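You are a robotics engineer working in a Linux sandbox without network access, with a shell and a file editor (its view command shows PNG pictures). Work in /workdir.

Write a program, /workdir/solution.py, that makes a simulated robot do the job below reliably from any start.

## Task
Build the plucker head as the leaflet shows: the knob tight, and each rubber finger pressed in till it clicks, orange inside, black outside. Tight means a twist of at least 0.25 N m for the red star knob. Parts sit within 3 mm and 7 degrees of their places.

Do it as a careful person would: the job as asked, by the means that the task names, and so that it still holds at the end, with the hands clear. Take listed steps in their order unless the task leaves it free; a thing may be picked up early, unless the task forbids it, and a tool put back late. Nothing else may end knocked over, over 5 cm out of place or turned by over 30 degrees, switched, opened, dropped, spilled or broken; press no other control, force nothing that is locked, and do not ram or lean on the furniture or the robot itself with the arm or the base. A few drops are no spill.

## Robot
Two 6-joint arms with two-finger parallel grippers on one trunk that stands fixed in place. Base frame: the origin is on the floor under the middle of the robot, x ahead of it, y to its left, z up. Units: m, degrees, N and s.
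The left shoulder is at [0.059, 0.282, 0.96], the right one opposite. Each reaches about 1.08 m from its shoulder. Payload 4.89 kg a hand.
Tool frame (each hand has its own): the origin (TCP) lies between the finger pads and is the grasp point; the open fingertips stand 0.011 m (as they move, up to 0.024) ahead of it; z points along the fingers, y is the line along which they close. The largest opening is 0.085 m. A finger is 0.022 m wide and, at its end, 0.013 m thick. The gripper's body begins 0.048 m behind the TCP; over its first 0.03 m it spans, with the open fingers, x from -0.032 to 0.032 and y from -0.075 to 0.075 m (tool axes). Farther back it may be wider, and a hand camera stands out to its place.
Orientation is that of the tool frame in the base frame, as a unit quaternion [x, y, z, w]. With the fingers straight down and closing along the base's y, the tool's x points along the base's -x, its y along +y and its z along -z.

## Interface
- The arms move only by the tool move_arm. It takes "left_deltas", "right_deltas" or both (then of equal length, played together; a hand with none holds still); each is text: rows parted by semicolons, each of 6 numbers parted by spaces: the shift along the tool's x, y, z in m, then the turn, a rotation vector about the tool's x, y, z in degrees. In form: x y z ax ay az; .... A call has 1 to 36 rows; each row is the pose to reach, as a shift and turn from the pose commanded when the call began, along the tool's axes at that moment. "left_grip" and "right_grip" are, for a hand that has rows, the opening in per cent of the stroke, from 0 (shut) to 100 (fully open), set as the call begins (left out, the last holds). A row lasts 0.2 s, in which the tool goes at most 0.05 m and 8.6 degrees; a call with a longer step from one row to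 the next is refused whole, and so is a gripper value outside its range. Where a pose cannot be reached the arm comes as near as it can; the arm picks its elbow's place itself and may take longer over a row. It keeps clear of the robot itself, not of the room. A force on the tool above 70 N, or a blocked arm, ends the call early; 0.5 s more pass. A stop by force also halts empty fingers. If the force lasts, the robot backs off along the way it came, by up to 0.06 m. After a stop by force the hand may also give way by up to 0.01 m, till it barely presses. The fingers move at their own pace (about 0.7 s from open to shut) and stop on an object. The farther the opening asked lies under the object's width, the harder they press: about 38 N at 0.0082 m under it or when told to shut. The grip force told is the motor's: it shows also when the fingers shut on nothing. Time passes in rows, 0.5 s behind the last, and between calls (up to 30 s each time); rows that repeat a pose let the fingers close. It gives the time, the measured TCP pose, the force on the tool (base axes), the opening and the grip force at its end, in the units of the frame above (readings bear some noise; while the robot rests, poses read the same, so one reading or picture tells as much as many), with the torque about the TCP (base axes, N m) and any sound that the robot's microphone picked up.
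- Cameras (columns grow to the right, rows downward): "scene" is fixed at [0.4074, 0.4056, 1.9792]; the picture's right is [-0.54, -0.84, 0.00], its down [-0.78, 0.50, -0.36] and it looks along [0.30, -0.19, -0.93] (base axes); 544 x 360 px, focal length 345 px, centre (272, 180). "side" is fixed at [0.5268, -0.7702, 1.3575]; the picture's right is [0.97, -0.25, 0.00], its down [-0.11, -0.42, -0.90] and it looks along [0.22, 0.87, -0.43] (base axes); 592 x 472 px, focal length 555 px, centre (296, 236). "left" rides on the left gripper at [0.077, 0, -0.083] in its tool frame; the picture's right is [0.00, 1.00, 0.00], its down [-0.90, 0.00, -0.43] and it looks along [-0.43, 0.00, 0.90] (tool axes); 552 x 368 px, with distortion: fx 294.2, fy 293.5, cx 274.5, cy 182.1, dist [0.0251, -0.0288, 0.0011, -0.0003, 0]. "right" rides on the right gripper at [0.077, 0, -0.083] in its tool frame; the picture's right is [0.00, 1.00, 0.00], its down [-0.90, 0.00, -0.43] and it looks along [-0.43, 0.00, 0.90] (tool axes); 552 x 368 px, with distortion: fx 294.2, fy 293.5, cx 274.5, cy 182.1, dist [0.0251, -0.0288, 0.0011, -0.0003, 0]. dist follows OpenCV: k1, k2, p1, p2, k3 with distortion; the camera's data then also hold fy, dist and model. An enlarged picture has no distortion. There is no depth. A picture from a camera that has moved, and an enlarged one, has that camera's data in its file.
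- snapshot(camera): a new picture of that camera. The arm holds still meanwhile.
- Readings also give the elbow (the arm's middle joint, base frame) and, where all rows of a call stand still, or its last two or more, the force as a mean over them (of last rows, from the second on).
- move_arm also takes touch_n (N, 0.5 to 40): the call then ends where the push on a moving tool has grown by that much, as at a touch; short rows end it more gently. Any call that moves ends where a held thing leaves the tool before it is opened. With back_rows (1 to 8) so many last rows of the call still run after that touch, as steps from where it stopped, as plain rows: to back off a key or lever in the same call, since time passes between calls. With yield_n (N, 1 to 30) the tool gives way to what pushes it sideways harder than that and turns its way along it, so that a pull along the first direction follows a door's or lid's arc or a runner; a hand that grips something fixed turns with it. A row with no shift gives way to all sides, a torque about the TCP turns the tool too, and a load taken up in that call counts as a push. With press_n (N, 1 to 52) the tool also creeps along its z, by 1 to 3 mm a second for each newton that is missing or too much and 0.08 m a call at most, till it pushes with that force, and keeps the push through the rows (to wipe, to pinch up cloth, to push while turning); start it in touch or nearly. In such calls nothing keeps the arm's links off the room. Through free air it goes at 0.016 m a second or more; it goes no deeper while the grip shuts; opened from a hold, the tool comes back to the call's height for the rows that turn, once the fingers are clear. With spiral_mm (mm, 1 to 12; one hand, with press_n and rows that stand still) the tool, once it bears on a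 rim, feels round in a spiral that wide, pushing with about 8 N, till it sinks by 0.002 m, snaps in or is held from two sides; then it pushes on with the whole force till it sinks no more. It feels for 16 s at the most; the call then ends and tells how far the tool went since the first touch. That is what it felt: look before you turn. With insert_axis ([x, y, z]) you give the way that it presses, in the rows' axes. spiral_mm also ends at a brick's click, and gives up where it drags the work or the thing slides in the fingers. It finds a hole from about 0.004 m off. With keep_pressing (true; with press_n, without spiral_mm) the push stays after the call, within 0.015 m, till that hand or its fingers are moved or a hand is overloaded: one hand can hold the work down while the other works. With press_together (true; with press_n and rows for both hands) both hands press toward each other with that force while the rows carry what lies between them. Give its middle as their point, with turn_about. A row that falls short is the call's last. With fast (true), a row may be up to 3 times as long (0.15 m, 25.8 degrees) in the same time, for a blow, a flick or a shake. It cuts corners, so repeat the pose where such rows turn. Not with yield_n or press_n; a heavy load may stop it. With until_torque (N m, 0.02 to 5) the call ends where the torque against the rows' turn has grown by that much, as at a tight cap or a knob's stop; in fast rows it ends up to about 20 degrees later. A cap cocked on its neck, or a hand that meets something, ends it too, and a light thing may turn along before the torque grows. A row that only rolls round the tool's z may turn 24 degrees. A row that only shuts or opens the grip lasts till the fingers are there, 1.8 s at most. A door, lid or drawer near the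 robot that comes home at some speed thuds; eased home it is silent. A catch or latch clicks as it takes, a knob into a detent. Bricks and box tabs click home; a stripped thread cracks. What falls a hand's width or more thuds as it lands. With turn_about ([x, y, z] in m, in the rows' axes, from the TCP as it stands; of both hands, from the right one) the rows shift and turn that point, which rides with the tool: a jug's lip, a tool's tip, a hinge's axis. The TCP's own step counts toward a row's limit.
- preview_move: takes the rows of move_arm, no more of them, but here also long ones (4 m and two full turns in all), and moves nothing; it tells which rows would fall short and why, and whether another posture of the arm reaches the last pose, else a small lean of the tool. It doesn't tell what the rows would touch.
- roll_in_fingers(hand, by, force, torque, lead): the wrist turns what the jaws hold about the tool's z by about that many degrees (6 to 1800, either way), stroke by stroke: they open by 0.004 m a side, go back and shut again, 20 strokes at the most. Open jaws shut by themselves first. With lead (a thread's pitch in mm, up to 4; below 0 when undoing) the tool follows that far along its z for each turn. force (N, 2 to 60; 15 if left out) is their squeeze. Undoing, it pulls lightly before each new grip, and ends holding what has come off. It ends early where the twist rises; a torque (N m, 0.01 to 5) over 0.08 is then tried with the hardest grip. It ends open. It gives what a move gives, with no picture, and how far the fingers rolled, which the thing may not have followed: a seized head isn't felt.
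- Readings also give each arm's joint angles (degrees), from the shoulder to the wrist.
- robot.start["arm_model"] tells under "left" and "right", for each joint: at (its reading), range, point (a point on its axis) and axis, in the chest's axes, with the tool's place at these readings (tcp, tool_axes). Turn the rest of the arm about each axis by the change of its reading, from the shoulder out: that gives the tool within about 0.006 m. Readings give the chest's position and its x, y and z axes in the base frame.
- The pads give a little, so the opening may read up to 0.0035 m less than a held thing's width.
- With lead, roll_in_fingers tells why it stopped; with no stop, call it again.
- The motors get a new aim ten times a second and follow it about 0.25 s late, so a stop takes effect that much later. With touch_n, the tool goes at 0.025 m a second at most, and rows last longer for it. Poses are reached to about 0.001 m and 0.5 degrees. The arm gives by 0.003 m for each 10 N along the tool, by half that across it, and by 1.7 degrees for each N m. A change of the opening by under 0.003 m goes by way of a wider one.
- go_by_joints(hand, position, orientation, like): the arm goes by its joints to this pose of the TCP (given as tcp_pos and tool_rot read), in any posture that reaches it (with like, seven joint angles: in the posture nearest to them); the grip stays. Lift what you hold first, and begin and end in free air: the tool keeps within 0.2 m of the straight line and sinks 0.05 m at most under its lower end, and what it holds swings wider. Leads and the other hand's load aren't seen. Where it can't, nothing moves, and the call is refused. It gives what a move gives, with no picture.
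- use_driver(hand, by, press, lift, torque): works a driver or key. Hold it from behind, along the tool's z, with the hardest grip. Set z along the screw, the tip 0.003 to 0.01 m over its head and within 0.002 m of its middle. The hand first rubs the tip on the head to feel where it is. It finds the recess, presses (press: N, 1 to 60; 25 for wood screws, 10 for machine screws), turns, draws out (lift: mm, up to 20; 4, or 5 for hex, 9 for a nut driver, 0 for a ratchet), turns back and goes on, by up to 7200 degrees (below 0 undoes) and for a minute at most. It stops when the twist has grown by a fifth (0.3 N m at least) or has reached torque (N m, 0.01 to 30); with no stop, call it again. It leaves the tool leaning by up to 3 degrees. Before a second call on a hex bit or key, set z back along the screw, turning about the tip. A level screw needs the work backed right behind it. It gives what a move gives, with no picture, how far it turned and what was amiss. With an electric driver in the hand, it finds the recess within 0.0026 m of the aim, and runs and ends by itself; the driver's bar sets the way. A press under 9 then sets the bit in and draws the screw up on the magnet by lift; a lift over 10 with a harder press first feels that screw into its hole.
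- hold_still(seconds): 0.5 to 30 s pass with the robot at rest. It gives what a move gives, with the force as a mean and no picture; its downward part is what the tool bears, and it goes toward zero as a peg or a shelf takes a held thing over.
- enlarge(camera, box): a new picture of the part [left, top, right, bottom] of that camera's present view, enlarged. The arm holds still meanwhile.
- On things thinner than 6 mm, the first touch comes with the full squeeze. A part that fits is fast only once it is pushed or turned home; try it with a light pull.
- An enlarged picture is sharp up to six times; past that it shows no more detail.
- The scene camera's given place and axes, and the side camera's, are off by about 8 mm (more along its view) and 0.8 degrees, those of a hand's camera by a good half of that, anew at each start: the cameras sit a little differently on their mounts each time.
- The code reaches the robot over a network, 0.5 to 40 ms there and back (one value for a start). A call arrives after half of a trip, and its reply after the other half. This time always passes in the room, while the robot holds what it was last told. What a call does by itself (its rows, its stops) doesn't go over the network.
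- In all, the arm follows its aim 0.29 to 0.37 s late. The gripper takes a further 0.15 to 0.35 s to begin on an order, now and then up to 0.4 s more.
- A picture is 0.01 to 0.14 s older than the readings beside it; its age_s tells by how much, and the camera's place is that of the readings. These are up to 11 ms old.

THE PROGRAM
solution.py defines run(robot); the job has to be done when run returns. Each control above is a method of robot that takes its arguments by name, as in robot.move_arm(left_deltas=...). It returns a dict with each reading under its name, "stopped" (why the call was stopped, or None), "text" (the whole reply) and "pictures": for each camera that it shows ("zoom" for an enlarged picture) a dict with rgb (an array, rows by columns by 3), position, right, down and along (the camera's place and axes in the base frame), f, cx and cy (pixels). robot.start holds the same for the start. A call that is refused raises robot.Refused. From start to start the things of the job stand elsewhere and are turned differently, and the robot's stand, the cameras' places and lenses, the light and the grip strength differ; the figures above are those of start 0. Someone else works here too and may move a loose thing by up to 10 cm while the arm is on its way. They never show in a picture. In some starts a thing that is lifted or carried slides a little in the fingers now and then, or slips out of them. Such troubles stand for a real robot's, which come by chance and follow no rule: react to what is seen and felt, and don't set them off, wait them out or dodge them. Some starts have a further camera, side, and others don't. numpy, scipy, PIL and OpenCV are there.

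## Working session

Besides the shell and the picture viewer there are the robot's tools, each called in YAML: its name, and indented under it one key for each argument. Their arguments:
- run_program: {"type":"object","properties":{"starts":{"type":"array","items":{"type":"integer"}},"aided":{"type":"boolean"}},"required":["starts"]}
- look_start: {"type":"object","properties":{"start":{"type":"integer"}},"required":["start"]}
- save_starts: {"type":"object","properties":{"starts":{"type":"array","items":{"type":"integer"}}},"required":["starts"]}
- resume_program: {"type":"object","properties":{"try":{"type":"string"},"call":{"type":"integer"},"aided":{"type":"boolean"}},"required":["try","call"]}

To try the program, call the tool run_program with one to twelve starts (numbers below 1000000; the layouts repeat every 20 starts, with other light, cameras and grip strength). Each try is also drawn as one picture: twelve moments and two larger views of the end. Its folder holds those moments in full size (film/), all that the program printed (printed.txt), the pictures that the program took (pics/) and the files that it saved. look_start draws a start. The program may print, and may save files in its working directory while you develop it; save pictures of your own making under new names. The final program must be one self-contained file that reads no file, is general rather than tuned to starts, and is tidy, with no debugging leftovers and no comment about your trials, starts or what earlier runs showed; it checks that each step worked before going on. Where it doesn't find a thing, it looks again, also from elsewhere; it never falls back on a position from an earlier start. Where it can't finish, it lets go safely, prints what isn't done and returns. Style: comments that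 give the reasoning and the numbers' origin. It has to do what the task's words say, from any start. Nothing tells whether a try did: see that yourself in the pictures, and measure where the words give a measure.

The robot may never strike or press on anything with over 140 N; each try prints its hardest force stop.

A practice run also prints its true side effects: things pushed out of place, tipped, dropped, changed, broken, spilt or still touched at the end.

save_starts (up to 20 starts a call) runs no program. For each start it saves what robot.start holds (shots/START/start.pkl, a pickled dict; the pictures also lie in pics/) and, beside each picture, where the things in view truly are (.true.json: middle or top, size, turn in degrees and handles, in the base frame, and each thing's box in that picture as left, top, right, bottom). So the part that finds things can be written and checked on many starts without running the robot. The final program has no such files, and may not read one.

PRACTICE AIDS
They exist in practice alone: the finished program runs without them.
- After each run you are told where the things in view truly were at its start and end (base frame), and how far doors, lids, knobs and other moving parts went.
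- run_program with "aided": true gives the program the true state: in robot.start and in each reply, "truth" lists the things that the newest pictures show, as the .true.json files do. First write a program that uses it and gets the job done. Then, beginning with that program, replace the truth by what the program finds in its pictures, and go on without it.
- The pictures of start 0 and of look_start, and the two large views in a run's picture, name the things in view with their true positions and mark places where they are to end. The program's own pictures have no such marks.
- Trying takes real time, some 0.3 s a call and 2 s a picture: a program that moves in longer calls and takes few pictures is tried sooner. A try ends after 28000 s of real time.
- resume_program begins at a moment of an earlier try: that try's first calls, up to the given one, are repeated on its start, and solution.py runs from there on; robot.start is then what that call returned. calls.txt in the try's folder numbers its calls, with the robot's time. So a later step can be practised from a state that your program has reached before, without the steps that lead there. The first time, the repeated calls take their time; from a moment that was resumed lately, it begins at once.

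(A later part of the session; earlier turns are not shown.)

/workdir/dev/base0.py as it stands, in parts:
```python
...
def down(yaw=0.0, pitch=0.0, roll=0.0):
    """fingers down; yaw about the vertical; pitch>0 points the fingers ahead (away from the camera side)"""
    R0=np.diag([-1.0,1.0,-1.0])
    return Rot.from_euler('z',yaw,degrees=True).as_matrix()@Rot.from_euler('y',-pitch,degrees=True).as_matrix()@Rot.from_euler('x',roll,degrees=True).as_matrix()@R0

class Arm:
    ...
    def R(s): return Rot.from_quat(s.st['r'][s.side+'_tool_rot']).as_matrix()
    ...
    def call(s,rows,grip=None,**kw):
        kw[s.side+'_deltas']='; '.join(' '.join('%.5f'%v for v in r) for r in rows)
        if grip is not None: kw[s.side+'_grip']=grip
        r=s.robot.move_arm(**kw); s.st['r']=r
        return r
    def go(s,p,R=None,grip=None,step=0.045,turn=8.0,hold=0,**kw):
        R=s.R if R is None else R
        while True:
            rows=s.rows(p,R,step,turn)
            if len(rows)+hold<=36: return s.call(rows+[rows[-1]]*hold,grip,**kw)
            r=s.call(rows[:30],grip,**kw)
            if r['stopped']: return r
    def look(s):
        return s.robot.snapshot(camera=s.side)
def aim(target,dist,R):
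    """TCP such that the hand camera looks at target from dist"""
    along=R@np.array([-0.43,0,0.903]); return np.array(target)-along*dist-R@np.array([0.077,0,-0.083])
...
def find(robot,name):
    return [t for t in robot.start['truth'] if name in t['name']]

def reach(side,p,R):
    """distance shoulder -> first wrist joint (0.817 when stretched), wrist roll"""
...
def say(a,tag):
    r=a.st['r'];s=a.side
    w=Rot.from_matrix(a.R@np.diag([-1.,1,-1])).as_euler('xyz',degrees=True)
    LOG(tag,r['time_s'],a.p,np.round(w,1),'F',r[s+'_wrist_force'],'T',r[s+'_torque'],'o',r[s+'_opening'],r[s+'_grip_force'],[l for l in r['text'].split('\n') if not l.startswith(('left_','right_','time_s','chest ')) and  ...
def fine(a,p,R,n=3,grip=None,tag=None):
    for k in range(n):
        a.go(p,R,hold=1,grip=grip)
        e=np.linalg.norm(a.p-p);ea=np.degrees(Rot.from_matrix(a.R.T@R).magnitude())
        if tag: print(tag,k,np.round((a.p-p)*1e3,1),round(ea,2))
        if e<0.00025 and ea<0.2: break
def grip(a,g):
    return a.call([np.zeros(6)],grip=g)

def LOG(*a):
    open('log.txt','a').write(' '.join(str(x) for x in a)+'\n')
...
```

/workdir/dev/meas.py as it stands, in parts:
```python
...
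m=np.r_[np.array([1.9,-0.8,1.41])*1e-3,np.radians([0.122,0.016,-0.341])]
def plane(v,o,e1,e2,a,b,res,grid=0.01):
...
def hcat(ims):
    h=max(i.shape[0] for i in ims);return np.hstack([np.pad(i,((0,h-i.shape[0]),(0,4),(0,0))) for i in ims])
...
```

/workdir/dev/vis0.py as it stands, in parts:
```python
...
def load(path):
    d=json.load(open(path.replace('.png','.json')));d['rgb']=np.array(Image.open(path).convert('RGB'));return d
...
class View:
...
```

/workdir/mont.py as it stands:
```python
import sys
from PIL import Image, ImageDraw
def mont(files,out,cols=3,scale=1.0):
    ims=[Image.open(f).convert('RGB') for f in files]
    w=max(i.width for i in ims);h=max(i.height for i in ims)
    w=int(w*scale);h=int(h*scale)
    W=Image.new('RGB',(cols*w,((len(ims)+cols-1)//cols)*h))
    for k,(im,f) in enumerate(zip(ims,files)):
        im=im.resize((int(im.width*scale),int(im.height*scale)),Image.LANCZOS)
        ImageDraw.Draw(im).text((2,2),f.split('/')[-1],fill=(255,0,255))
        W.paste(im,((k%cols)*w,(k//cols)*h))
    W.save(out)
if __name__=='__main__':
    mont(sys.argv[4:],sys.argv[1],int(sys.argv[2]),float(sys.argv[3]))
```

```bash
cd /workdir; d=$(ls -d runs/* | tail -1); echo $d; cat $d/log.txt; python3 mont.py pics/m.png 4 0.8 $(ls $d/pics/*.png | tail -16 )
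```

```text
runs/010_start1
[6.5, 26.5, 0.0, 96.0, 122.9, 90.2, -28.3]
left_elbow: [0.2444, 0.3903, 1.3394]
right_tcp_pos: [0.6137, -0.0928, 1.0754]
right_tool_rot: [-0.441, 0.846, 0.138, 0.267]
right_wrist_force: [1.0, -0.1, 0.8]
right_mean force: [0.19, 0.04, 0.03]
right_torque: [0.01, -0.01, 0.03]
right_opening: 0.0852
right_grip_force: 0.0
right_joint angles: [9.3, 6.9, 0.0, 106.0, 139.0, 65.8, -40.1]
right_elbow: [0.1107, -0.4051, 1.3835]
chest position: [0.0001, 0.0001, 0.9601]
chest axes: [[1.0, 0.0, 0.0], [0.0, 1.0, 0.0], [0.0, 0.0, 1.0]]
fingers rolled: 0.0
strokes: 0
stopped: the jaws are shut, and hold nothing
hold_still 110.2 [0.663  0.217  0.8881] [  0.3  -0.2 -34.8] F [0.4, -0.5, -0.2] T [-0.01, 0.01, -0.03] o 0.0 25.3 []
shut 116.0 [0.6641 0.2165 0.8882] [ 0.  -0.1  0. ] F [-0.3, 0.5, 0.0] T [0.01, -0.01, 0.0] o 0.0 26.0 []
twist 119.6 [0.6632 0.2169 0.8877] [  0.   -0.1 -30. ] F [-0.5, 0.6, -0.2] T [0.01, 0.0, 0.02] o 0.0 25.5 []
hold_still 120.6 [0.6632 0.2169 0.8878] [  0.   -0.1 -30. ] F [-0.1, 0.0, -0.6] T [-0.03, 0.01, -0.03] o 0.0 25.2 []
twist 121.6 [0.6632 0.2169 0.8878] [  0.   -0.1 -32. ] F [0.1, -0.2, -0.7] T [0.05, 0.03, -0.01] o 0.0 25.0 []
hold_still 122.7 [0.6632 0.2169 0.8878] [  0.   -0.1 -32. ] F [0.1, 0.4, 0.2] T [0.01, 0.0, 0.04] o 0.0 24.7 []
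down 132.1 [ 0.7726 -0.0763  0.9303] [ 0.3  0.  -0.2] F [0.2, 0.2, 0.4] T [-0.01, 0.01, 0.0] o 0.0387 0.0 []
shut 133.6 [ 0.7726 -0.0764  0.9303] [ 0.3  0.  -0.2] F [0.0, -0.3, -0.3] T [-0.03, -0.01, 0.02] o 0.0183 34.7 []
up 134.8 [ 0.7715 -0.0729  1.0351] [-0.3 -0.3 -0.2] F [0.1, 0.6, -0.9] T [-0.01, 0.01, -0.02] o 0.0183 34.9 ['left hand out of reach, approached as far as the arm can: row 3 (row 3: joint 3 at its end (1 is at the shoulder); short by 0.017 m and 0.0 degrees)']
over 139.7 [0.7269 0.0264 0.9955] [-0.3 -0.  -0.2] F [0.5, 0.4, -0.7] T [-0.04, 0.0, -0.03] o 0.0183 35.2 []
[0.72819778 0.0261629  0.9933    ]
spiral 143.0 [0.7276 0.0252 0.9794] [ 0.7 -0.2  0.3] F [-0.8, -0.2, 1.7] T [-0.02, 0.06, 0.06] o 0.0183 34.8 ['the left tool went since the first touch: [0.0007, -0.0009, -0.0018]', 'heard: snap', 'stopped in row 3 (left hand): it sank and bears again, or is held from two sides; the commanded pose is now the measured one']
pull 144.2 [0.7278 0.0253 0.9797] [ 0.5 -0.2  0.3] F [0.0, 0.3, -4.4] T [-0.15, 0.01, 0.0] o 0.0183 34.8 []
back 145.0 [0.7279 0.0251 0.9795] [ 0.7 -0.2  0.3] F [-0.3, -0.3, 0.1] T [-0.09, 0.04, 0.01] o 0.0183 34.5 []
down 151.1 [ 0.7109 -0.0729  1.0493] [ -2.6 -23.    0.1] F [8.0, 10.1, 5.0] T [-1.51, 1.59, -0.67] o 0.0381 0.1 ['left hand out of reach, approached as far as the arm can: row 1 (row 1: the arm would meet the other arm; short by 0.013 m and 0.0 degrees)']
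shut 152.5 [ 0.7106 -0.0727  1.0492] [ -2.5 -22.8   0.2] F [9.7, 10.7, 5.5] T [-1.57, 1.68, -0.67] o 0.0 28.2 []
up 153.3 [ 0.7088 -0.0762  1.0839] [ -0.1 -26.2  -1. ] F [11.8, 14.7, 0.9] T [-1.37, 1.32, -0.95] o 0.0 27.7 []
over 157.9 [0.6626 0.1093 1.1144] [ -0.2 -25.2  -0.1] F [0.5, -0.5, -0.1] T [0.0, 0.01, 0.0] o 0.0 28.0 []
[0.66258145 0.10946325 1.1123    ]
spiral 170.6 [0.6625 0.1098 1.0347] [ -0.2 -25.2  -0.1] F [-0.1, 0.7, 0.5] T [0.01, 0.01, -0.05] o 0.0 28.3 []
pull 171.8 [0.6624 0.1099 1.0367] [ -0.2 -25.2  -0.1] F [-0.8, -0.6, -0.3] T [-0.01, 0.01, -0.02] o 0.0 28.2 []
back 172.6 [0.6638 0.1106 1.0345] [ -0.2 -25.2  -0.1] F [0.0, 1.2, -0.3] T [0.01, 0.01, -0.02] o 0.0 27.8 []
```

View /workdir/pics/m.png

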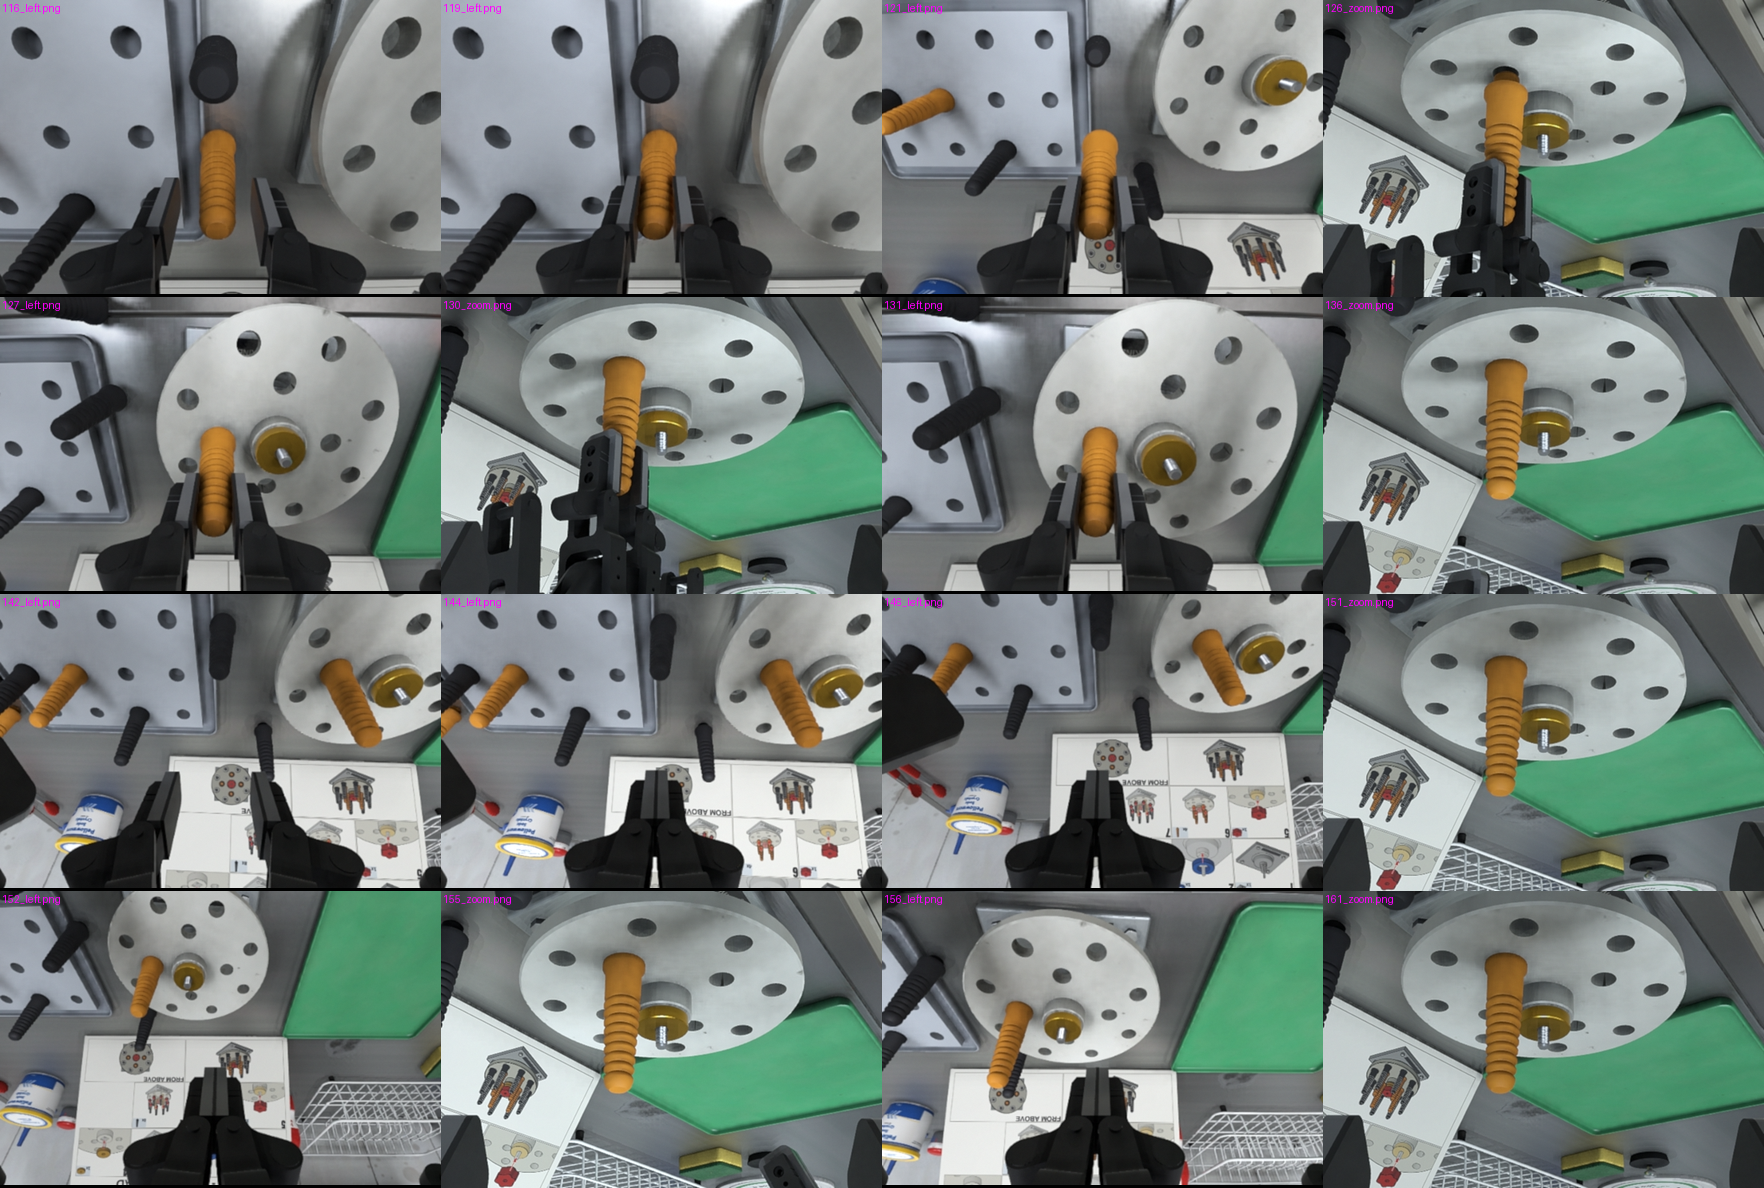

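```bash
cd /workdir/dev; sed -n 34,44p ../runs/006_start1/calls.txt | tr '\n' ';'; cat > ex8.py <<'EOF'
def run(robot):
    st={'r':robot.start};L=Arm(robot,'left',st);Rr=Arm(robot,'right',st)
    H=np.array([0.73,0.0733]);say(L,'begin')
    Rr.go([0.5,-0.4,1.15],down(0,20))
    def hole(k,inner):
        a=np.radians(-93+(90*k if inner else 22.5+45*k));return H+(0.0459 if inner else 0.0768)*np.array([np.cos(a),np.sin(a)])
    def one(xy,z0,R,h,Ri,zg,off=(0,0),press=25):
        L.go([*xy,1.06],R,grip=45);fine(L,[*xy,z0+0.135],R,n=2);L.go([*xy,z0+zg],R,step=0.015,touch_n=8);say(L,'down');e=L.p-[*xy,z0]
        grip(L,0);say(L,'shut');L.go([*xy,1.05],R);say(L,'up')
        e=Ri@R.T@e
        L.go([*h,1.09],Ri);fine(L,np.r_[h+off,0.907]+e,Ri);say(L,'over');LOG(np.r_[h,0.903]+e);L.look();robot.enlarge(camera='left',box=[166,100,386,340])
        L.call([np.zeros(6)]*3,press_n=press,spiral_mm=4,insert_axis=list(L.R.T@[0,0,-1]));say(L,'spiral');L.look()
        L.call([np.r_[L.R.T@[0,0,0.003],0,0,0]]*3);say(L,'pull')
        L.go(L.p-[0,0,0.002]);say(L,'back')
        grip(L,35);L.go(L.p+[0,0,0.06]);L.look()
    one([0.772,-0.075],0.84,down(-35,30),hole(1,1),down(-25,30),0.085)
    one([0.709,-0.076],0.84,down(-35,30),hole(1,0),down(-25,30),0.085,off=(0.002,-0.0015))
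    one([0.632,-0.079],0.84,down(-35,0),hole(7,0),down(-25,0),0.085,off=(-0.0025,0.0),press=12)
    one([0.637,-0.243],0.84,down(-45,40),hole(5,0),down(-25,40),0.085,off=(0,0.0))
    L.go([0.6,0.1,1.1],down(0));L.go([0.55,0.15,1.12],down(0),hold=2,grip=100)
    Ro=down(90,64);Rr.go([0.5,-0.3,1.2],down(45,40));Rr.go(aim([0.52,0.15,1.24],0.5,Ro),Ro,hold=2)
    out=[]
    for yaw,g in ((0,100),(90,100),(90,45),(90,20),(0,20)):
        L.go([0.55,0.15,1.12],down(yaw),grip=g,hold=3)
        out.append((L.p,L.R,robot.enlarge(camera='right',box=[100,50,450,320])['pictures']['zoom']))
    pickle.dump(out,open('hand.pkl','wb'))
EOF
cat base0.py ex8.py > ../solution.py
```

```text
34 43.5 s snapshot;35 43.6 s enlarge;36 46.7 s move_arm;37 46.7 s enlarge;38 46.8 s snapshot;39 48.0 s move_arm;40 49.1 s move_arm;41 49.2 s enlarge;42 51.4 s move_arm;43 52.6 s move_arm;44 53.6 s move_arm;
```

resume_program:
  try: "006_start1"
  call: 41
  aided: true

```text
start 1: the program ran to its end; ended at 164 s after 91 calls; force stops 0; side effects: none; picture: runs/011_start1/film.png
truly, at the start (base frame, m): plucker hub middle [0.73, 0.073, 0.891], turned -93.0 degrees; blue seal ring middle [0.687, 0.46, 0.85], turned -90.0 degrees; white finger plate middle [0.832, 0.375, 0.859], turned -70.0 degrees; brass washer middle [0.628, 0.368, 0.844], turned -127.0 degrees; red star knob middle [0.653, 0.226, 0.853], turned -38.0 degrees; black rubber finger middle [0.858, -0.017, 0.888], turned 137.0 degrees; black rubber finger middle [0.637, -0.243, 0.888], turned -113.0 degrees; black rubber finger middle [0.642, -0.347, 0.888], turned -161.0 degrees; black rubber finger middle [0.785, -0.369, 0.888], turned -24.0 degrees; black rubber finger middle [0.762, -0.31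, 0.894], turned -90.0 degrees; black rubber finger middle [0.632, -0.079, 0.888], turned 79.0 degrees; black rubber finger middle [0.824, -0.19, 0.894], turned -90.0 degrees; black rubber finger middle [0.709, -0.076, 0.888], turned 6.0 degrees; orange rubber finger middle [0.835, -0.386, 0.888], turned -86.0 degrees; orange rubber finger middle [0.772, -0.075, 0.888], turned -137.0 degrees; orange rubber finger middle [0.762, -0.25, 0.894], turned -90.0 degrees
truly, at the end (base frame, m): plucker hub middle [0.73, 0.073, 0.891], turned -93.0 degrees; blue seal ring middle [0.73, 0.073, 0.882], turned -88.0 degrees; white finger plate middle [0.73, 0.073, 0.904], turned -93.0 degrees; brass washer middle [0.628, 0.368, 0.844], turned -127.0 degrees; red star knob middle [0.653, 0.226, 0.853], turned -38.0 degrees; black rubber finger middle [0.858, -0.017, 0.888], turned 137.0 degrees; black rubber finger middle [0.66, 0.106, 0.939], turned -93.0 degrees; black rubber finger middle [0.642, -0.347, 0.889], turned -161.0 degrees; black rubber finger middle [0.785, -0.369, 0.888], turned -24.0 degrees; black rubber finger middle [0.762, -0.31, 0.894], turned -90.0 degrees; black rubber finger middle [0.697, 0.004, 0.939], turned 89.0 degrees; black rubber finger middle [0.824, -0.19, 0.894], turned -90.0 degrees; black rubber finger middle [0.799, 0.04, 0.939], turned 18.0 degrees; orange rubber finger middle [0.835, -0.386, 0.888], turned -86.0 degrees; orange rubber finger middle [0.776, 0.071, 0.939], turned -125.0 degrees; orange rubber finger middle [0.762, -0.25, 0.894], turned -90.0 degrees
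```

```bash
cd /workdir; d=$(ls -d runs/* | tail -1); echo $d; cat $d/log.txt; python3 mont.py pics/m.png 4 0.8 $(ls $d/pics/*.png | tail -21 | head -16 )
```

```text
runs/011_start1
begin 49.3 [0.7296 0.072  1.0217] [ 0.1 -0.1 -3.3] F [0.8, 0.4, 0.0] T [-0.03, 0.0, -0.05] o 0.0682 0.0 ['3.95 times; it has an f, cx and cy of its own']
down 58.6 [ 0.7708 -0.0755  0.9239] [  0.3 -29.8 -35.4] F [0.5, -0.1, 0.0] T [-0.01, 0.0, 0.0] o 0.0384 0.1 []
shut 59.8 [ 0.7708 -0.0755  0.924 ] [  0.2 -29.9 -35.3] F [-0.9, 0.3, 0.1] T [-0.03, 0.01, 0.0] o 0.0189 34.8 []
up 61.1 [ 0.7653 -0.0728  1.0494] [ -0.4 -30.1 -34.5] F [-0.8, 0.3, -0.3] T [0.02, 0.0, 0.05] o 0.0189 34.4 []
over 65.9 [0.7748 0.0694 0.9921] [ -0.  -30.2 -24.8] F [-0.5, -0.3, 0.1] T [0.0, 0.0, 0.01] o 0.0189 34.6 []
[0.77474215 0.070197   0.9869    ]
spiral 69.3 [0.7765 0.0693 0.9732] [ -0.6 -30.6 -24.3] F [0.5, 0.9, 1.4] T [-0.02, -0.02, -0.01] o 0.0189 34.3 ['the left tool went since the first touch: [0.0015, 0.0, -0.0099]', 'heard: snap', 'stopped in row 3 (left hand): it sank and bears again, or is held from two sides; the commanded pose is now the measured one']
pull 70.5 [0.7767 0.0693 0.9732] [ -0.6 -30.3 -24.2] F [-2.2, 1.5, -3.3] T [0.08, 0.0, 0.01] o 0.0189 34.7 []
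back 71.3 [0.7765 0.0693 0.9733] [ -0.6 -30.5 -24.3] F [-0.3, -0.5, -0.7] T [0.02, 0.03, -0.03] o 0.0189 34.7 []
down 79.7 [ 0.7068 -0.0783  0.9228] [ -0.2 -29.8 -34.9] F [0.1, -0.6, 0.7] T [-0.01, 0.0, 0.03] o 0.0389 0.1 []
shut 80.9 [ 0.7068 -0.0782  0.9227] [ -0.2 -29.8 -34.9] F [-0.4, 0.0, 0.1] T [0.04, -0.01, -0.01] o 0.0192 34.7 []
up 82.3 [ 0.7141 -0.0769  1.0524] [ -0.1 -30.1 -34.9] F [-0.4, 1.2, -0.5] T [0.02, 0.0, -0.01] o 0.0192 34.9 []
over 87.1 [0.7989 0.0362 0.99  ] [  0.2 -30.4 -25.6] F [-1.0, 0.6, -0.4] T [0.05, 0.04, 0.01] o 0.0192 34.6 []
[0.79755136 0.03758966 0.9858    ]
spiral 95.3 [0.8007 0.0329 0.9705] [  2.4 -28.5 -26.5] F [-0.2, 1.1, 3.3] T [0.17, 0.06, 0.05] o 0.0186 34.9 ['the left tool went since the first touch: [0.0018, -0.0034, -0.0104]', 'heard: snap', 'stopped in row 3 (left hand): it sank and bears again, or is held from two sides; the commanded pose is now the measured one']
pull 96.6 [0.8001 0.0325 0.9718] [  2.2 -28.3 -26.5] F [-2.3, 1.7, -2.1] T [0.09, 0.02, -0.03] o 0.0186 34.9 []
back 97.4 [0.8001 0.0325 0.9718] [  2.2 -28.3 -26.5] F [-2.7, 1.3, -0.3] T [0.08, 0.11, 0.02] o 0.0186 35.0 []
down 106.1 [ 0.6315 -0.0801  0.9256] [ -0.2   0.3 -35. ] F [-0.1, -0.1, -0.1] T [-0.01, 0.03, 0.0] o 0.0383 0.0 []
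shut 107.5 [ 0.6306 -0.0799  0.9257] [ -0.2   0.3 -35. ] F [-0.2, -0.7, 0.7] T [0.0, -0.02, 0.02] o 0.0191 35.0 []
up 108.7 [ 0.6312 -0.0813  1.0488] [ -0.1  -0.  -34.9] F [-0.1, 0.0, -0.7] T [0.01, 0.03, 0.02] o 0.0191 34.5 []
over 113.3 [0.6936 0.0024 0.9919] [ -0.2  -0.2 -24.8] F [0.3, 1.0, -0.2] T [-0.01, 0.04, -0.01] o 0.0191 35.1 []
[0.69663536 0.00281134 0.9886    ]
spiral 116.4 [0.6941 0.0011 0.9728] [  1.2  -0.3 -25.4] F [0.4, 0.8, 0.6] T [-0.01, 0.09, 0.02] o 0.0191 35.0 ['the left tool went since the first touch: [-0.0004, -0.0015, -0.001]', 'heard: snap', 'stopped in row 3 (left hand): it sank and bears again, or is held from two sides; the commanded pose is now the measured one']
pull 117.6 [0.6944 0.0017 0.974 ] [  1.   -0.2 -25.4] F [1.3, 2.2, -4.6] T [-0.2, 0.07, -0.02] o 0.0191 35.1 []
back 118.4 [0.6941 0.0016 0.9736] [  1.3  -0.4 -25.4] F [3.2, 2.7, -3.2] T [-0.03, -0.02, -0.03] o 0.0191 34.8 []
down 127.7 [ 0.6353 -0.2432  0.9243] [ -0.1 -39.8 -44.8] F [-0.5, 0.7, 0.4] T [0.02, 0.0, 0.04] o 0.0382 0.1 []
shut 129.1 [ 0.6353 -0.2432  0.9244] [ -0.2 -39.8 -44.7] F [-0.8, -0.7, 0.5] T [0.0, 0.03, 0.0] o 0.0185 34.7 []
up 130.5 [ 0.6367 -0.2404  1.0508] [ -0.  -39.8 -44.7] F [-0.1, -0.1, 0.3] T [0.0, 0.01, -0.02] o 0.0185 34.5 []
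over 136.1 [0.6596 0.106  0.9916] [ -0.3 -40.2 -24.3] F [0.3, 0.4, -0.8] T [0.03, 0.04, -0.03] o 0.0185 35.2 []
[0.65915238 0.10559388 0.9873    ]
spiral 139.8 [0.6571 0.1077 0.9717] [ -0.3 -40.4 -24.5] F [-0.5, 0.6, 2.1] T [0.02, 0.04, 0.01] o 0.0185 34.7 ['the left tool went since the first touch: [-0.002, 0.002, -0.0108]', 'heard: snap', 'stopped in row 3 (left hand): it sank and bears again, or is held from two sides; the commanded pose is now the measured one']
pull 141.0 [0.6576 0.1074 0.9729] [ -0.3 -40.4 -24.5] F [1.1, -0.9, -2.0] T [0.07, 0.08, 0.0] o 0.0185 35.2 []
back 141.8 [0.6575 0.1074 0.9728] [ -0.4 -40.5 -24.4] F [0.0, -0.3, 1.8] T [-0.03, 0.04, 0.02] o 0.0185 35.0 []
```

View /workdir/pics/m.png

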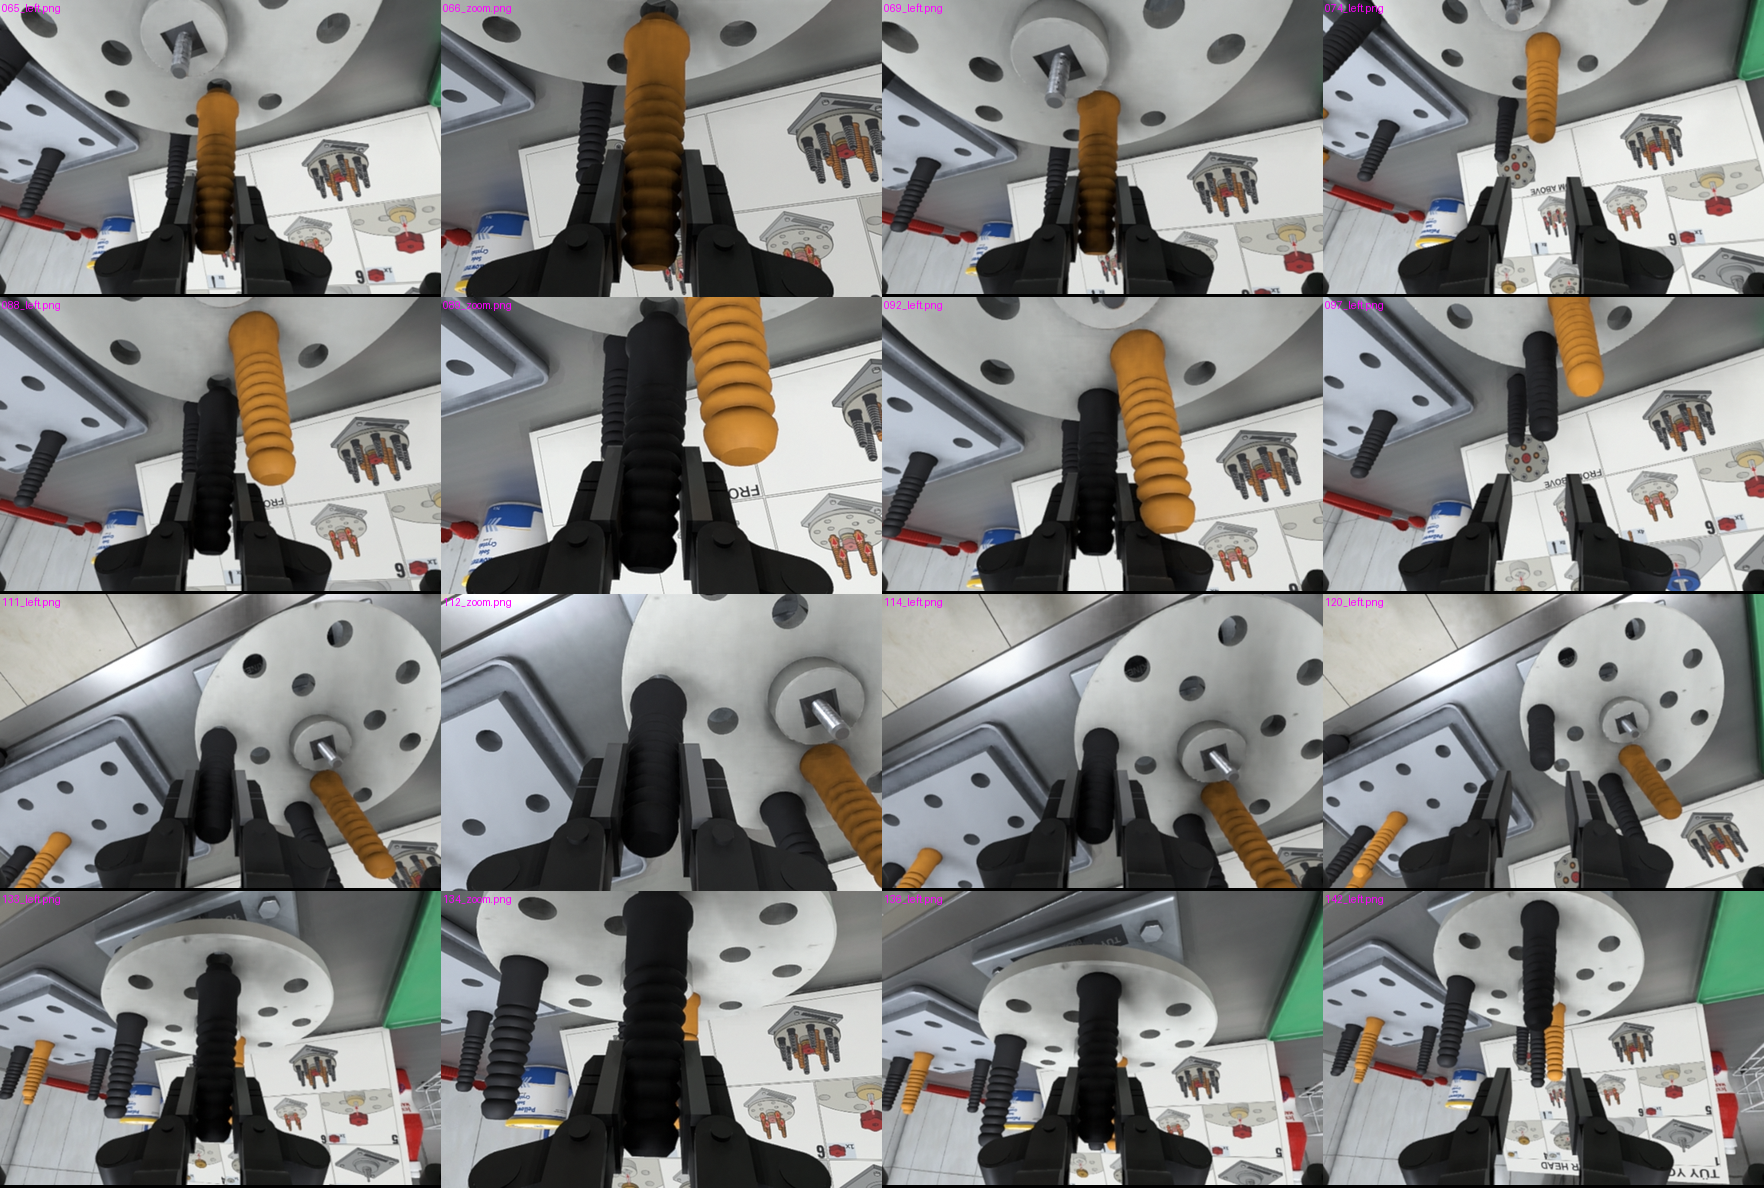

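```bash
cd /workdir/dev; cat > hand.py <<'EOF'
from meas import *
import pickle
ims=[]
for i,(p,R,pic) in enumerate(pickle.load(open('../runs/011_start1/hand.pkl','rb'))[:4]):
    v=View(pic);e=R[:,0] if i in (0,4) else R[:,1]
    ims.append(plane(v,p,e,-R[:,2],(-0.09,0.12) if i==0 else (-0.08,0.08),(-0.03,0.22),0.0004,grid=0.02))
Image.fromarray(hcat(ims)).save('../pics/m.png')
EOF
python3 hand.py
```

```text
(no output)
```

View /workdir/pics/m.png

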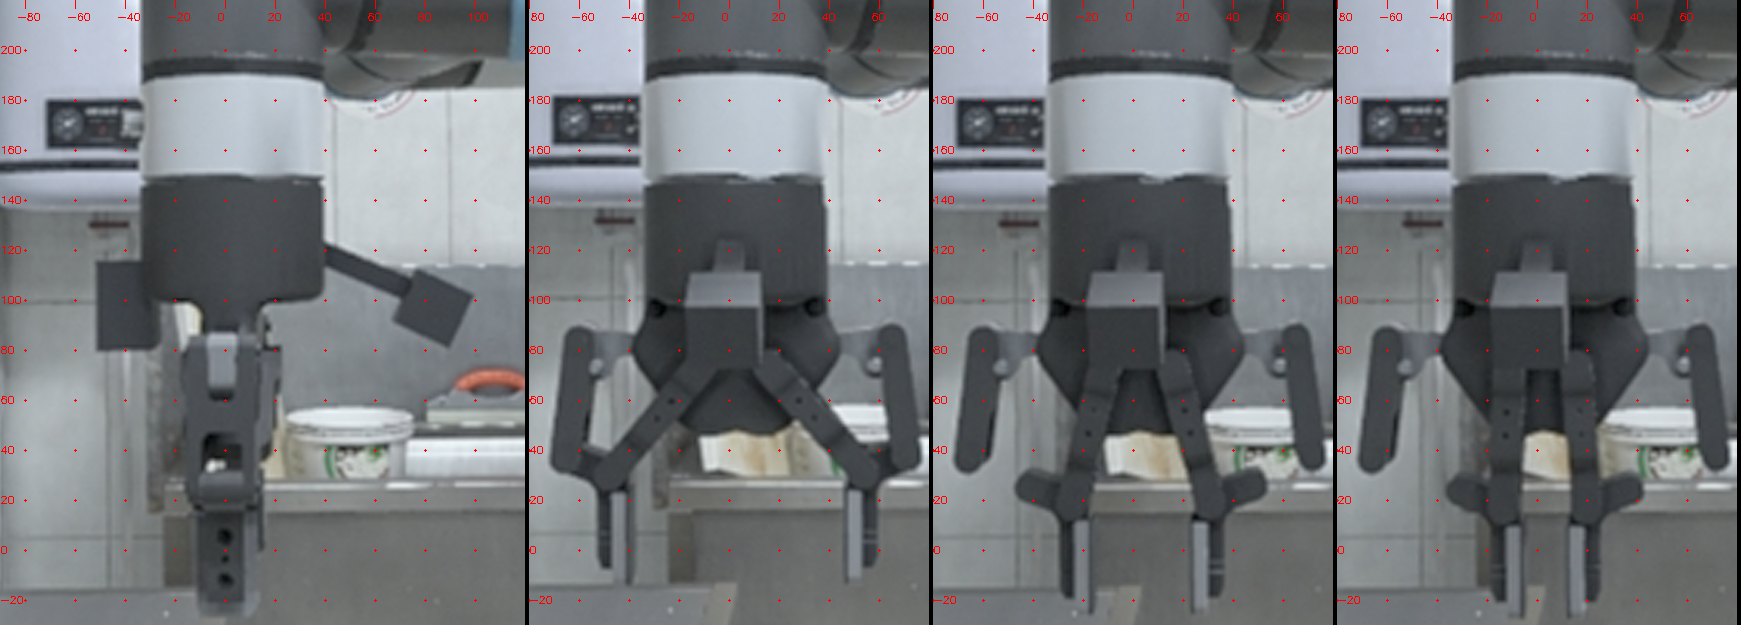

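```bash
cd /workdir/dev; cat > ex9.py <<'EOF'
import json
def run(robot):
    st={'r':robot.start};L=Arm(robot,'left',st);Rr=Arm(robot,'right',st)
    out=[];truth={}
    def note(r):
        for t in r.get('truth',[]): truth[(t['name'],tuple(np.round(t['centre'],2)))]=t
    note(robot.start)
    def view(a,tag,t,dist,slant,az,half=None):
        for sl in range(slant,70,5):
            R=down(az,sl-25.5);p=aim(t,dist,R)
            if reach(a.side,p,R)[0]<0.8: break
        a.go(p,R,step=0.049,turn=8.5,hold=1)
        if half is None: r=a.look();pic=r['pictures'][a.side]
        else:
            h=min(half/dist*294,180);r=robot.enlarge(camera=a.side,box=[int(274-1.5*h),int(182-h),int(274+1.5*h),int(182+h)]);pic=r['pictures']['zoom']
        note(r);out.append((tag,a.side,pic,a.p,a.R))
    Rr.go([0.45,-0.45,1.15],down(0))
    for y,sl,az,d in ((0.55,25,0,0.4),(0.3,25,0,0.4),(0.05,25,-10,0.4),(-0.05,48,-30,0.4),(0.15,48,0,0.4),(0.35,48,0,0.4)): view(L,'survey',[0.78,y,0.84],d,sl,az)
    c=find(robot,'plate')[0]['centre']
    for sl,az in ((55,0),(25,60),(15,0),(25,-60)): view(L,'plate',c,0.26,sl,az,0.105)
    for n in ('ring','washer','knob'):
        c=find(robot,n)[0]['centre']
        for sl,az in ((45,0),(20,0)): view(L,n,c,0.25,sl,az,0.04)
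    c=np.array(find(robot,'hub')[0]['centre'])
    for sl,az in ((15,-20),(50,-50),(50,10)): view(L,'hub',c-[0,0,0.02],0.28,sl,az,0.1)
    L.go([0.45,0.6,1.15],down(0))
    c=find(robot,'plate')[0]['centre']
    for sl,az,d in ((55,45,0.55),(55,70,0.55),(50,90,0.5)): view(Rr,'rplate',c,d,sl,az,0.105)
    for y,sl,az,d in ((-0.05,48,30,0.4),(-0.05,20,15,0.4),(-0.25,15,0,0.4),(-0.45,15,0,0.4),(-0.4,48,10,0.4),(-0.2,48,0,0.4)): view(Rr,'survey',[0.78,y,0.86],d,sl,az)
    lying=[t for t in truth.values() if 'rubber' in t['name'] and t['tilt']>20]
    for t in lying:
        for sl,az in ((25,20),(50,-20),(45,70)): view(Rr,'lying',t['centre'],0.28,sl,az,0.09)
    pickle.dump((out,list(truth.values())),open('data.pkl','wb'))
EOF
cat base0.py ex9.py > ../solution.py
```

```text
(no output)
```

run_program:
  starts: [22,24,30,33]
  aided: true

```text
start 22: the program ran to its end; ended at 70 s after 64 calls; force stops 0; side effects: none; picture: runs/012_start22/film.png
truly, at the start (base frame, m): plucker hub middle [0.806, 0.169, 0.891], turned 86.0 degrees; blue seal ring middle [0.736, 0.593, 0.846], turned -84.0 degrees; white finger plate middle [0.816, 0.418, 0.859], turned -71.0 degrees; brass washer middle [0.668, 0.421, 0.848], turned -91.0 degrees; red star knob middle [0.637, 0.197, 0.85], turned 18.0 degrees; black rubber finger middle [0.639, -0.192, 0.888], turned 132.0 degrees; black rubber finger middle [0.818, -0.384, 0.888], turned -94.0 degrees; black rubber finger middle [0.674, -0.338, 0.888], turned -19.0 degrees; black rubber finger middle [0.842, 0.051, 0.888], turned -49.0 degrees; black rubber finger middle [0.744, -0.02, 0.888], turned 107.0 degrees; black rubber finger middle [0.641, -0.254, 0.888], turned -144.0 degrees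; black rubber finger middle [0.739, -0.336, 0.888], turned -177.0 degrees; black rubber finger middle [0.91, -0.147, 0.855], turned 55.0 degrees; orange rubber finger middle [0.812, -0.002, 0.888], turned -70.0 degrees; orange rubber finger middle [0.638, 0.071, 0.888], turned -159.0 degrees; orange rubber finger middle [0.782, -0.315, 0.888], turned 8.0 degrees
truly, at the end (base frame, m): plucker hub middle [0.806, 0.169, 0.891], turned 86.0 degrees; blue seal ring middle [0.736, 0.593, 0.846], turned -84.0 degrees; white finger plate middle [0.816, 0.418, 0.859], turned -71.0 degrees; brass washer middle [0.668, 0.421, 0.848], turned -91.0 degrees; red star knob middle [0.637, 0.197, 0.85], turned 18.0 degrees; black rubber finger middle [0.639, -0.192, 0.888], turned 132.0 degrees; black rubber finger middle [0.818, -0.384, 0.888], turned -94.0 degrees; black rubber finger middle [0.674, -0.338, 0.888], turned -19.0 degrees; black rubber finger middle [0.842, 0.051, 0.888], turned -49.0 degrees; black rubber finger middle [0.744, -0.02, 0.888], turned 107.0 degrees; black rubber finger middle [0.641, -0.254, 0.888], turned -144.0 degrees; black rubber finger middle [0.739, -0.336, 0.888], turned -177.0 degrees; black rubber finger middle [0.91, -0.147, 0.855], turned 55.0 degrees; orange rubber finger middle [0.812, -0.002, 0.888], turned -70.0 degrees; orange rubber finger middle [0.638, 0.071, 0.888], turned -159.0 degrees; orange rubber finger middle [0.782, -0.315, 0.888], turned 8.0 degrees

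start 24: the program ran to its end; ended at 70 s after 64 calls; force stops 0; side effects: none; picture: runs/012_start24/film.png
truly, at the start (base frame, m): plucker hub middle [0.757, 0.173, 0.891], turned 97.0 degrees; blue seal ring middle [0.687, 0.56, 0.85], turned -90.0 degrees; white finger plate middle [0.832, 0.475, 0.859], turned -70.0 degrees; brass washer middle [0.629, 0.399, 0.844], turned 13.0 degrees; red star knob middle [0.668, 0.482, 0.855], turned 5.0 degrees; black rubber finger middle [0.7, -0.03, 0.894], turned -90.0 degrees; black rubber finger middle [0.748, -0.288, 0.888], turned -42.0 degrees; black rubber finger middle [0.824, 0.051, 0.888], turned 103.0 degrees; black rubber finger middle [0.905, -0.065, 0.87], turned -87.0 degrees; black rubber finger middle [0.655, -0.296, 0.888], turned 43.0 degrees; black rubber finger middle [0.629, -0.104, 0.888], turned -93.0 degrees; black rubber finger middle [0.762, -0.03, 0.894], turned -124.0 degrees; black rubber finger middle [0.629, -0.156, 0.888], turned -174.0 degrees; orange rubber finger middle [0.633, 0.061, 0.888], turned 42.0 degrees; orange rubber finger middle [0.701, -0.21, 0.894], turned -125.0 degrees; orange rubber finger middle [0.827, -0.329, 0.888], turned 3.0 degrees
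truly, at the end (base frame, m): plucker hub middle [0.757, 0.173, 0.891], turned 97.0 degrees; blue seal ring middle [0.687, 0.56, 0.85], turned -90.0 degrees; white finger plate middle [0.832, 0.475, 0.859], turned -70.0 degrees; brass washer middle [0.629, 0.399, 0.844], turned 13.0 degrees; red star knob middle [0.668, 0.482, 0.855], turned 5.0 degrees; black rubber finger middle [0.7, -0.03, 0.894], turned -90.0 degrees; black rubber finger middle [0.748, -0.288, 0.888], turned -42.0 degrees; black rubber finger middle [0.824, 0.051, 0.888], turned 103.0 degrees; black rubber finger middle [0.905, -0.065, 0.87], turned -87.0 degrees; black rubber finger middle [0.655, -0.296, 0.888], turned 43.0 degrees; black rubber finger middle [0.629, -0.104, 0.888], turned -93.0 degrees; black rubber finger middle [0.762, -0.03, 0.894], turned -124.0 degrees; black rubber finger middle [0.629, -0.156, 0.888], turned -174.0 degrees; orange rubber finger middle [0.633, 0.061, 0.888], turned 42.0 degrees; orange rubber finger middle [0.701, -0.21, 0.894], turned -125.0 degrees; orange rubber finger middle [0.827, -0.329, 0.888], turned 3.0 degrees

start 30: the program ran to its end; ended at 79 s after 70 calls; force stops 0; side effects: none; picture: runs/012_start30/film.png
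truly, at the start (base frame, m): plucker hub middle [0.704, -0.01, 0.891], turned -78.0 degrees; blue seal ring middle [0.776, 0.464, 0.846], turned -126.0 degrees; white finger plate middle [0.832, 0.275, 0.859], turned -70.0 degrees; brass washer middle [0.62, 0.211, 0.844], turned 152.0 degrees; red star knob middle [0.687, 0.193, 0.854], turned -90.0 degrees; black rubber finger middle [0.697, -0.231, 0.894], turned -78.0 degrees; black rubber finger middle [0.839, -0.464, 0.888], turned 39.0 degrees; black rubber finger middle [0.638, -0.397, 0.888], turned -17.0 degrees; black rubber finger middle [0.765, -0.142, 0.888], turned 64.0 degrees; black rubber finger middle [0.934, -0.336, 0.855], turned -76.0 degrees; black rubber finger middle [0.847, -0.074, 0.888], turned -56.0 degrees; black rubber finger middle [0.83, -0.264, 0.894], turned -78.0 degrees; black rubber finger middle [0.894, -0.148, 0.859], turned 115.0 degrees; orange rubber finger middle [0.624, -0.222, 0.888], turned -80.0 degrees; orange rubber finger middle [0.847, 0.061, 0.888], turned -98.0 degrees; orange rubber finger middle [0.63, -0.323, 0.888], turned 155.0 degrees
truly, at the end (base frame, m): plucker hub middle [0.704, -0.01, 0.891], turned -78.0 degrees; blue seal ring middle [0.776, 0.464, 0.846], turned -126.0 degrees; white finger plate middle [0.832, 0.275, 0.859], turned -70.0 degrees; brass washer middle [0.62, 0.211, 0.844], turned 152.0 degrees; red star knob middle [0.687, 0.193, 0.854], turned -90.0 degrees; black rubber finger middle [0.697, -0.231, 0.894], turned -78.0 degrees; black rubber finger middle [0.839, -0.464, 0.888], turned 39.0 degrees; black rubber finger middle [0.638, -0.397, 0.888], turned -17.0 degrees; black rubber finger middle [0.765, -0.142, 0.888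], turned 64.0 degrees; black rubber finger middle [0.934, -0.336, 0.855], turned -76.0 degrees; black rubber finger middle [0.847, -0.074, 0.888], turned -56.0 degrees; black rubber finger middle [0.83, -0.264, 0.894], turned -78.0 degrees; black rubber finger middle [0.894, -0.148, 0.859], turned 115.0 degrees; orange rubber finger middle [0.624, -0.222, 0.888], turned -80.0 degrees; orange rubber finger middle [0.847, 0.061, 0.888], turned -98.0 degrees; orange rubber finger middle [0.63, -0.323, 0.888], turned 155.0 degrees

start 33: the program ran to its end; ended at 69 s after 64 calls; force stops 0; side effects: none; picture: runs/012_start33/film.png
truly, at the start (base frame, m): plucker hub middle [0.819, 0.093, 0.891], turned 81.0 degrees; blue seal ring middle [0.725, 0.489, 0.85], turned -92.0 degrees; white finger plate middle [0.867, 0.399, 0.859], turned -72.0 degrees; brass washer middle [0.719, 0.404, 0.848], turned -92.0 degrees; red star knob middle [0.676, 0.199, 0.85], turned 82.0 degrees; black rubber finger middle [0.672, -0.265, 0.888], turned 3.0 degrees; black rubber finger middle [0.679, -0.206, 0.888], turned 120.0 degrees; black rubber finger middle [0.945, -0.129, 0.882], turned 41.0 degrees; black rubber finger middle [0.765, -0.389, 0.888], turned 129.0 degrees; black rubber finger middle [0.726, -0.062, 0.888], turned 20.0 degrees; black rubber finger middle [0.674, -0.039, 0.888], turned 166.0 degrees; black rubber finger middle [0.812, -0.034, 0.888], turned 160.0 degrees; black rubber finger middle [0.874, -0.25, 0.894], turned -90.0 degrees; orange rubber finger middle [0.689, 0.089, 0.888], turned -68.0 degrees; orange rubber finger middle [0.703, -0.389, 0.888], turned 172.0 degrees; orange rubber finger middle [0.675,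 -0.137, 0.888], turned 66.0 degrees
truly, at the end (base frame, m): plucker hub middle [0.819, 0.093, 0.891], turned 81.0 degrees; blue seal ring middle [0.725, 0.489, 0.85], turned -92.0 degrees; white finger plate middle [0.867, 0.399, 0.859], turned -72.0 degrees; brass washer middle [0.719, 0.404, 0.848], turned -92.0 degrees; red star knob middle [0.676, 0.199, 0.85], turned 82.0 degrees; black rubber finger middle [0.672, -0.265, 0.888], turned 3.0 degrees; black rubber finger middle [0.679, -0.206, 0.888], turned 120.0 degrees; black rubber finger middle [0.945, -0.129, 0.882], turned 41.0 degrees; black rubber finger middle [0.765, -0.389, 0.888], turned 129.0 degrees; black rubber finger middle [0.726, -0.062, 0.888], turned 20.0 degrees; black rubber finger middle [0.674, -0.039, 0.888], turned 166.0 degrees; black rubber finger middle [0.812, -0.034, 0.888], turned 160.0 degrees; black rubber finger middle [0.874, -0.25, 0.894], turned -90.0 degrees; orange rubber finger middle [0.689, 0.089, 0.888], turned -68.0 degrees; orange rubber finger middle [0.703, -0.389, 0.888], turned 172.0 degrees; orange rubber finger middle [0.675, -0.137, 0.888], turned 66.0 degrees
```

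```bash
cd /workdir; ls -l --time-style=full-iso runs/*/data.pkl
```

```text
-rw-r--r-- 1 agent agent 19037783 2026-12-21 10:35:27.164979764 +0000 runs/012_start22/data.pkl
-rw-r--r-- 1 agent agent 19037783 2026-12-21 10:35:22.524979816 +0000 runs/012_start24/data.pkl
-rw-r--r-- 1 agent agent 20887472 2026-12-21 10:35:26.084979776 +0000 runs/012_start30/data.pkl
-rw-r--r-- 1 agent agent 19037783 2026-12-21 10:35:24.272979796 +0000 runs/012_start33/data.pkl
```

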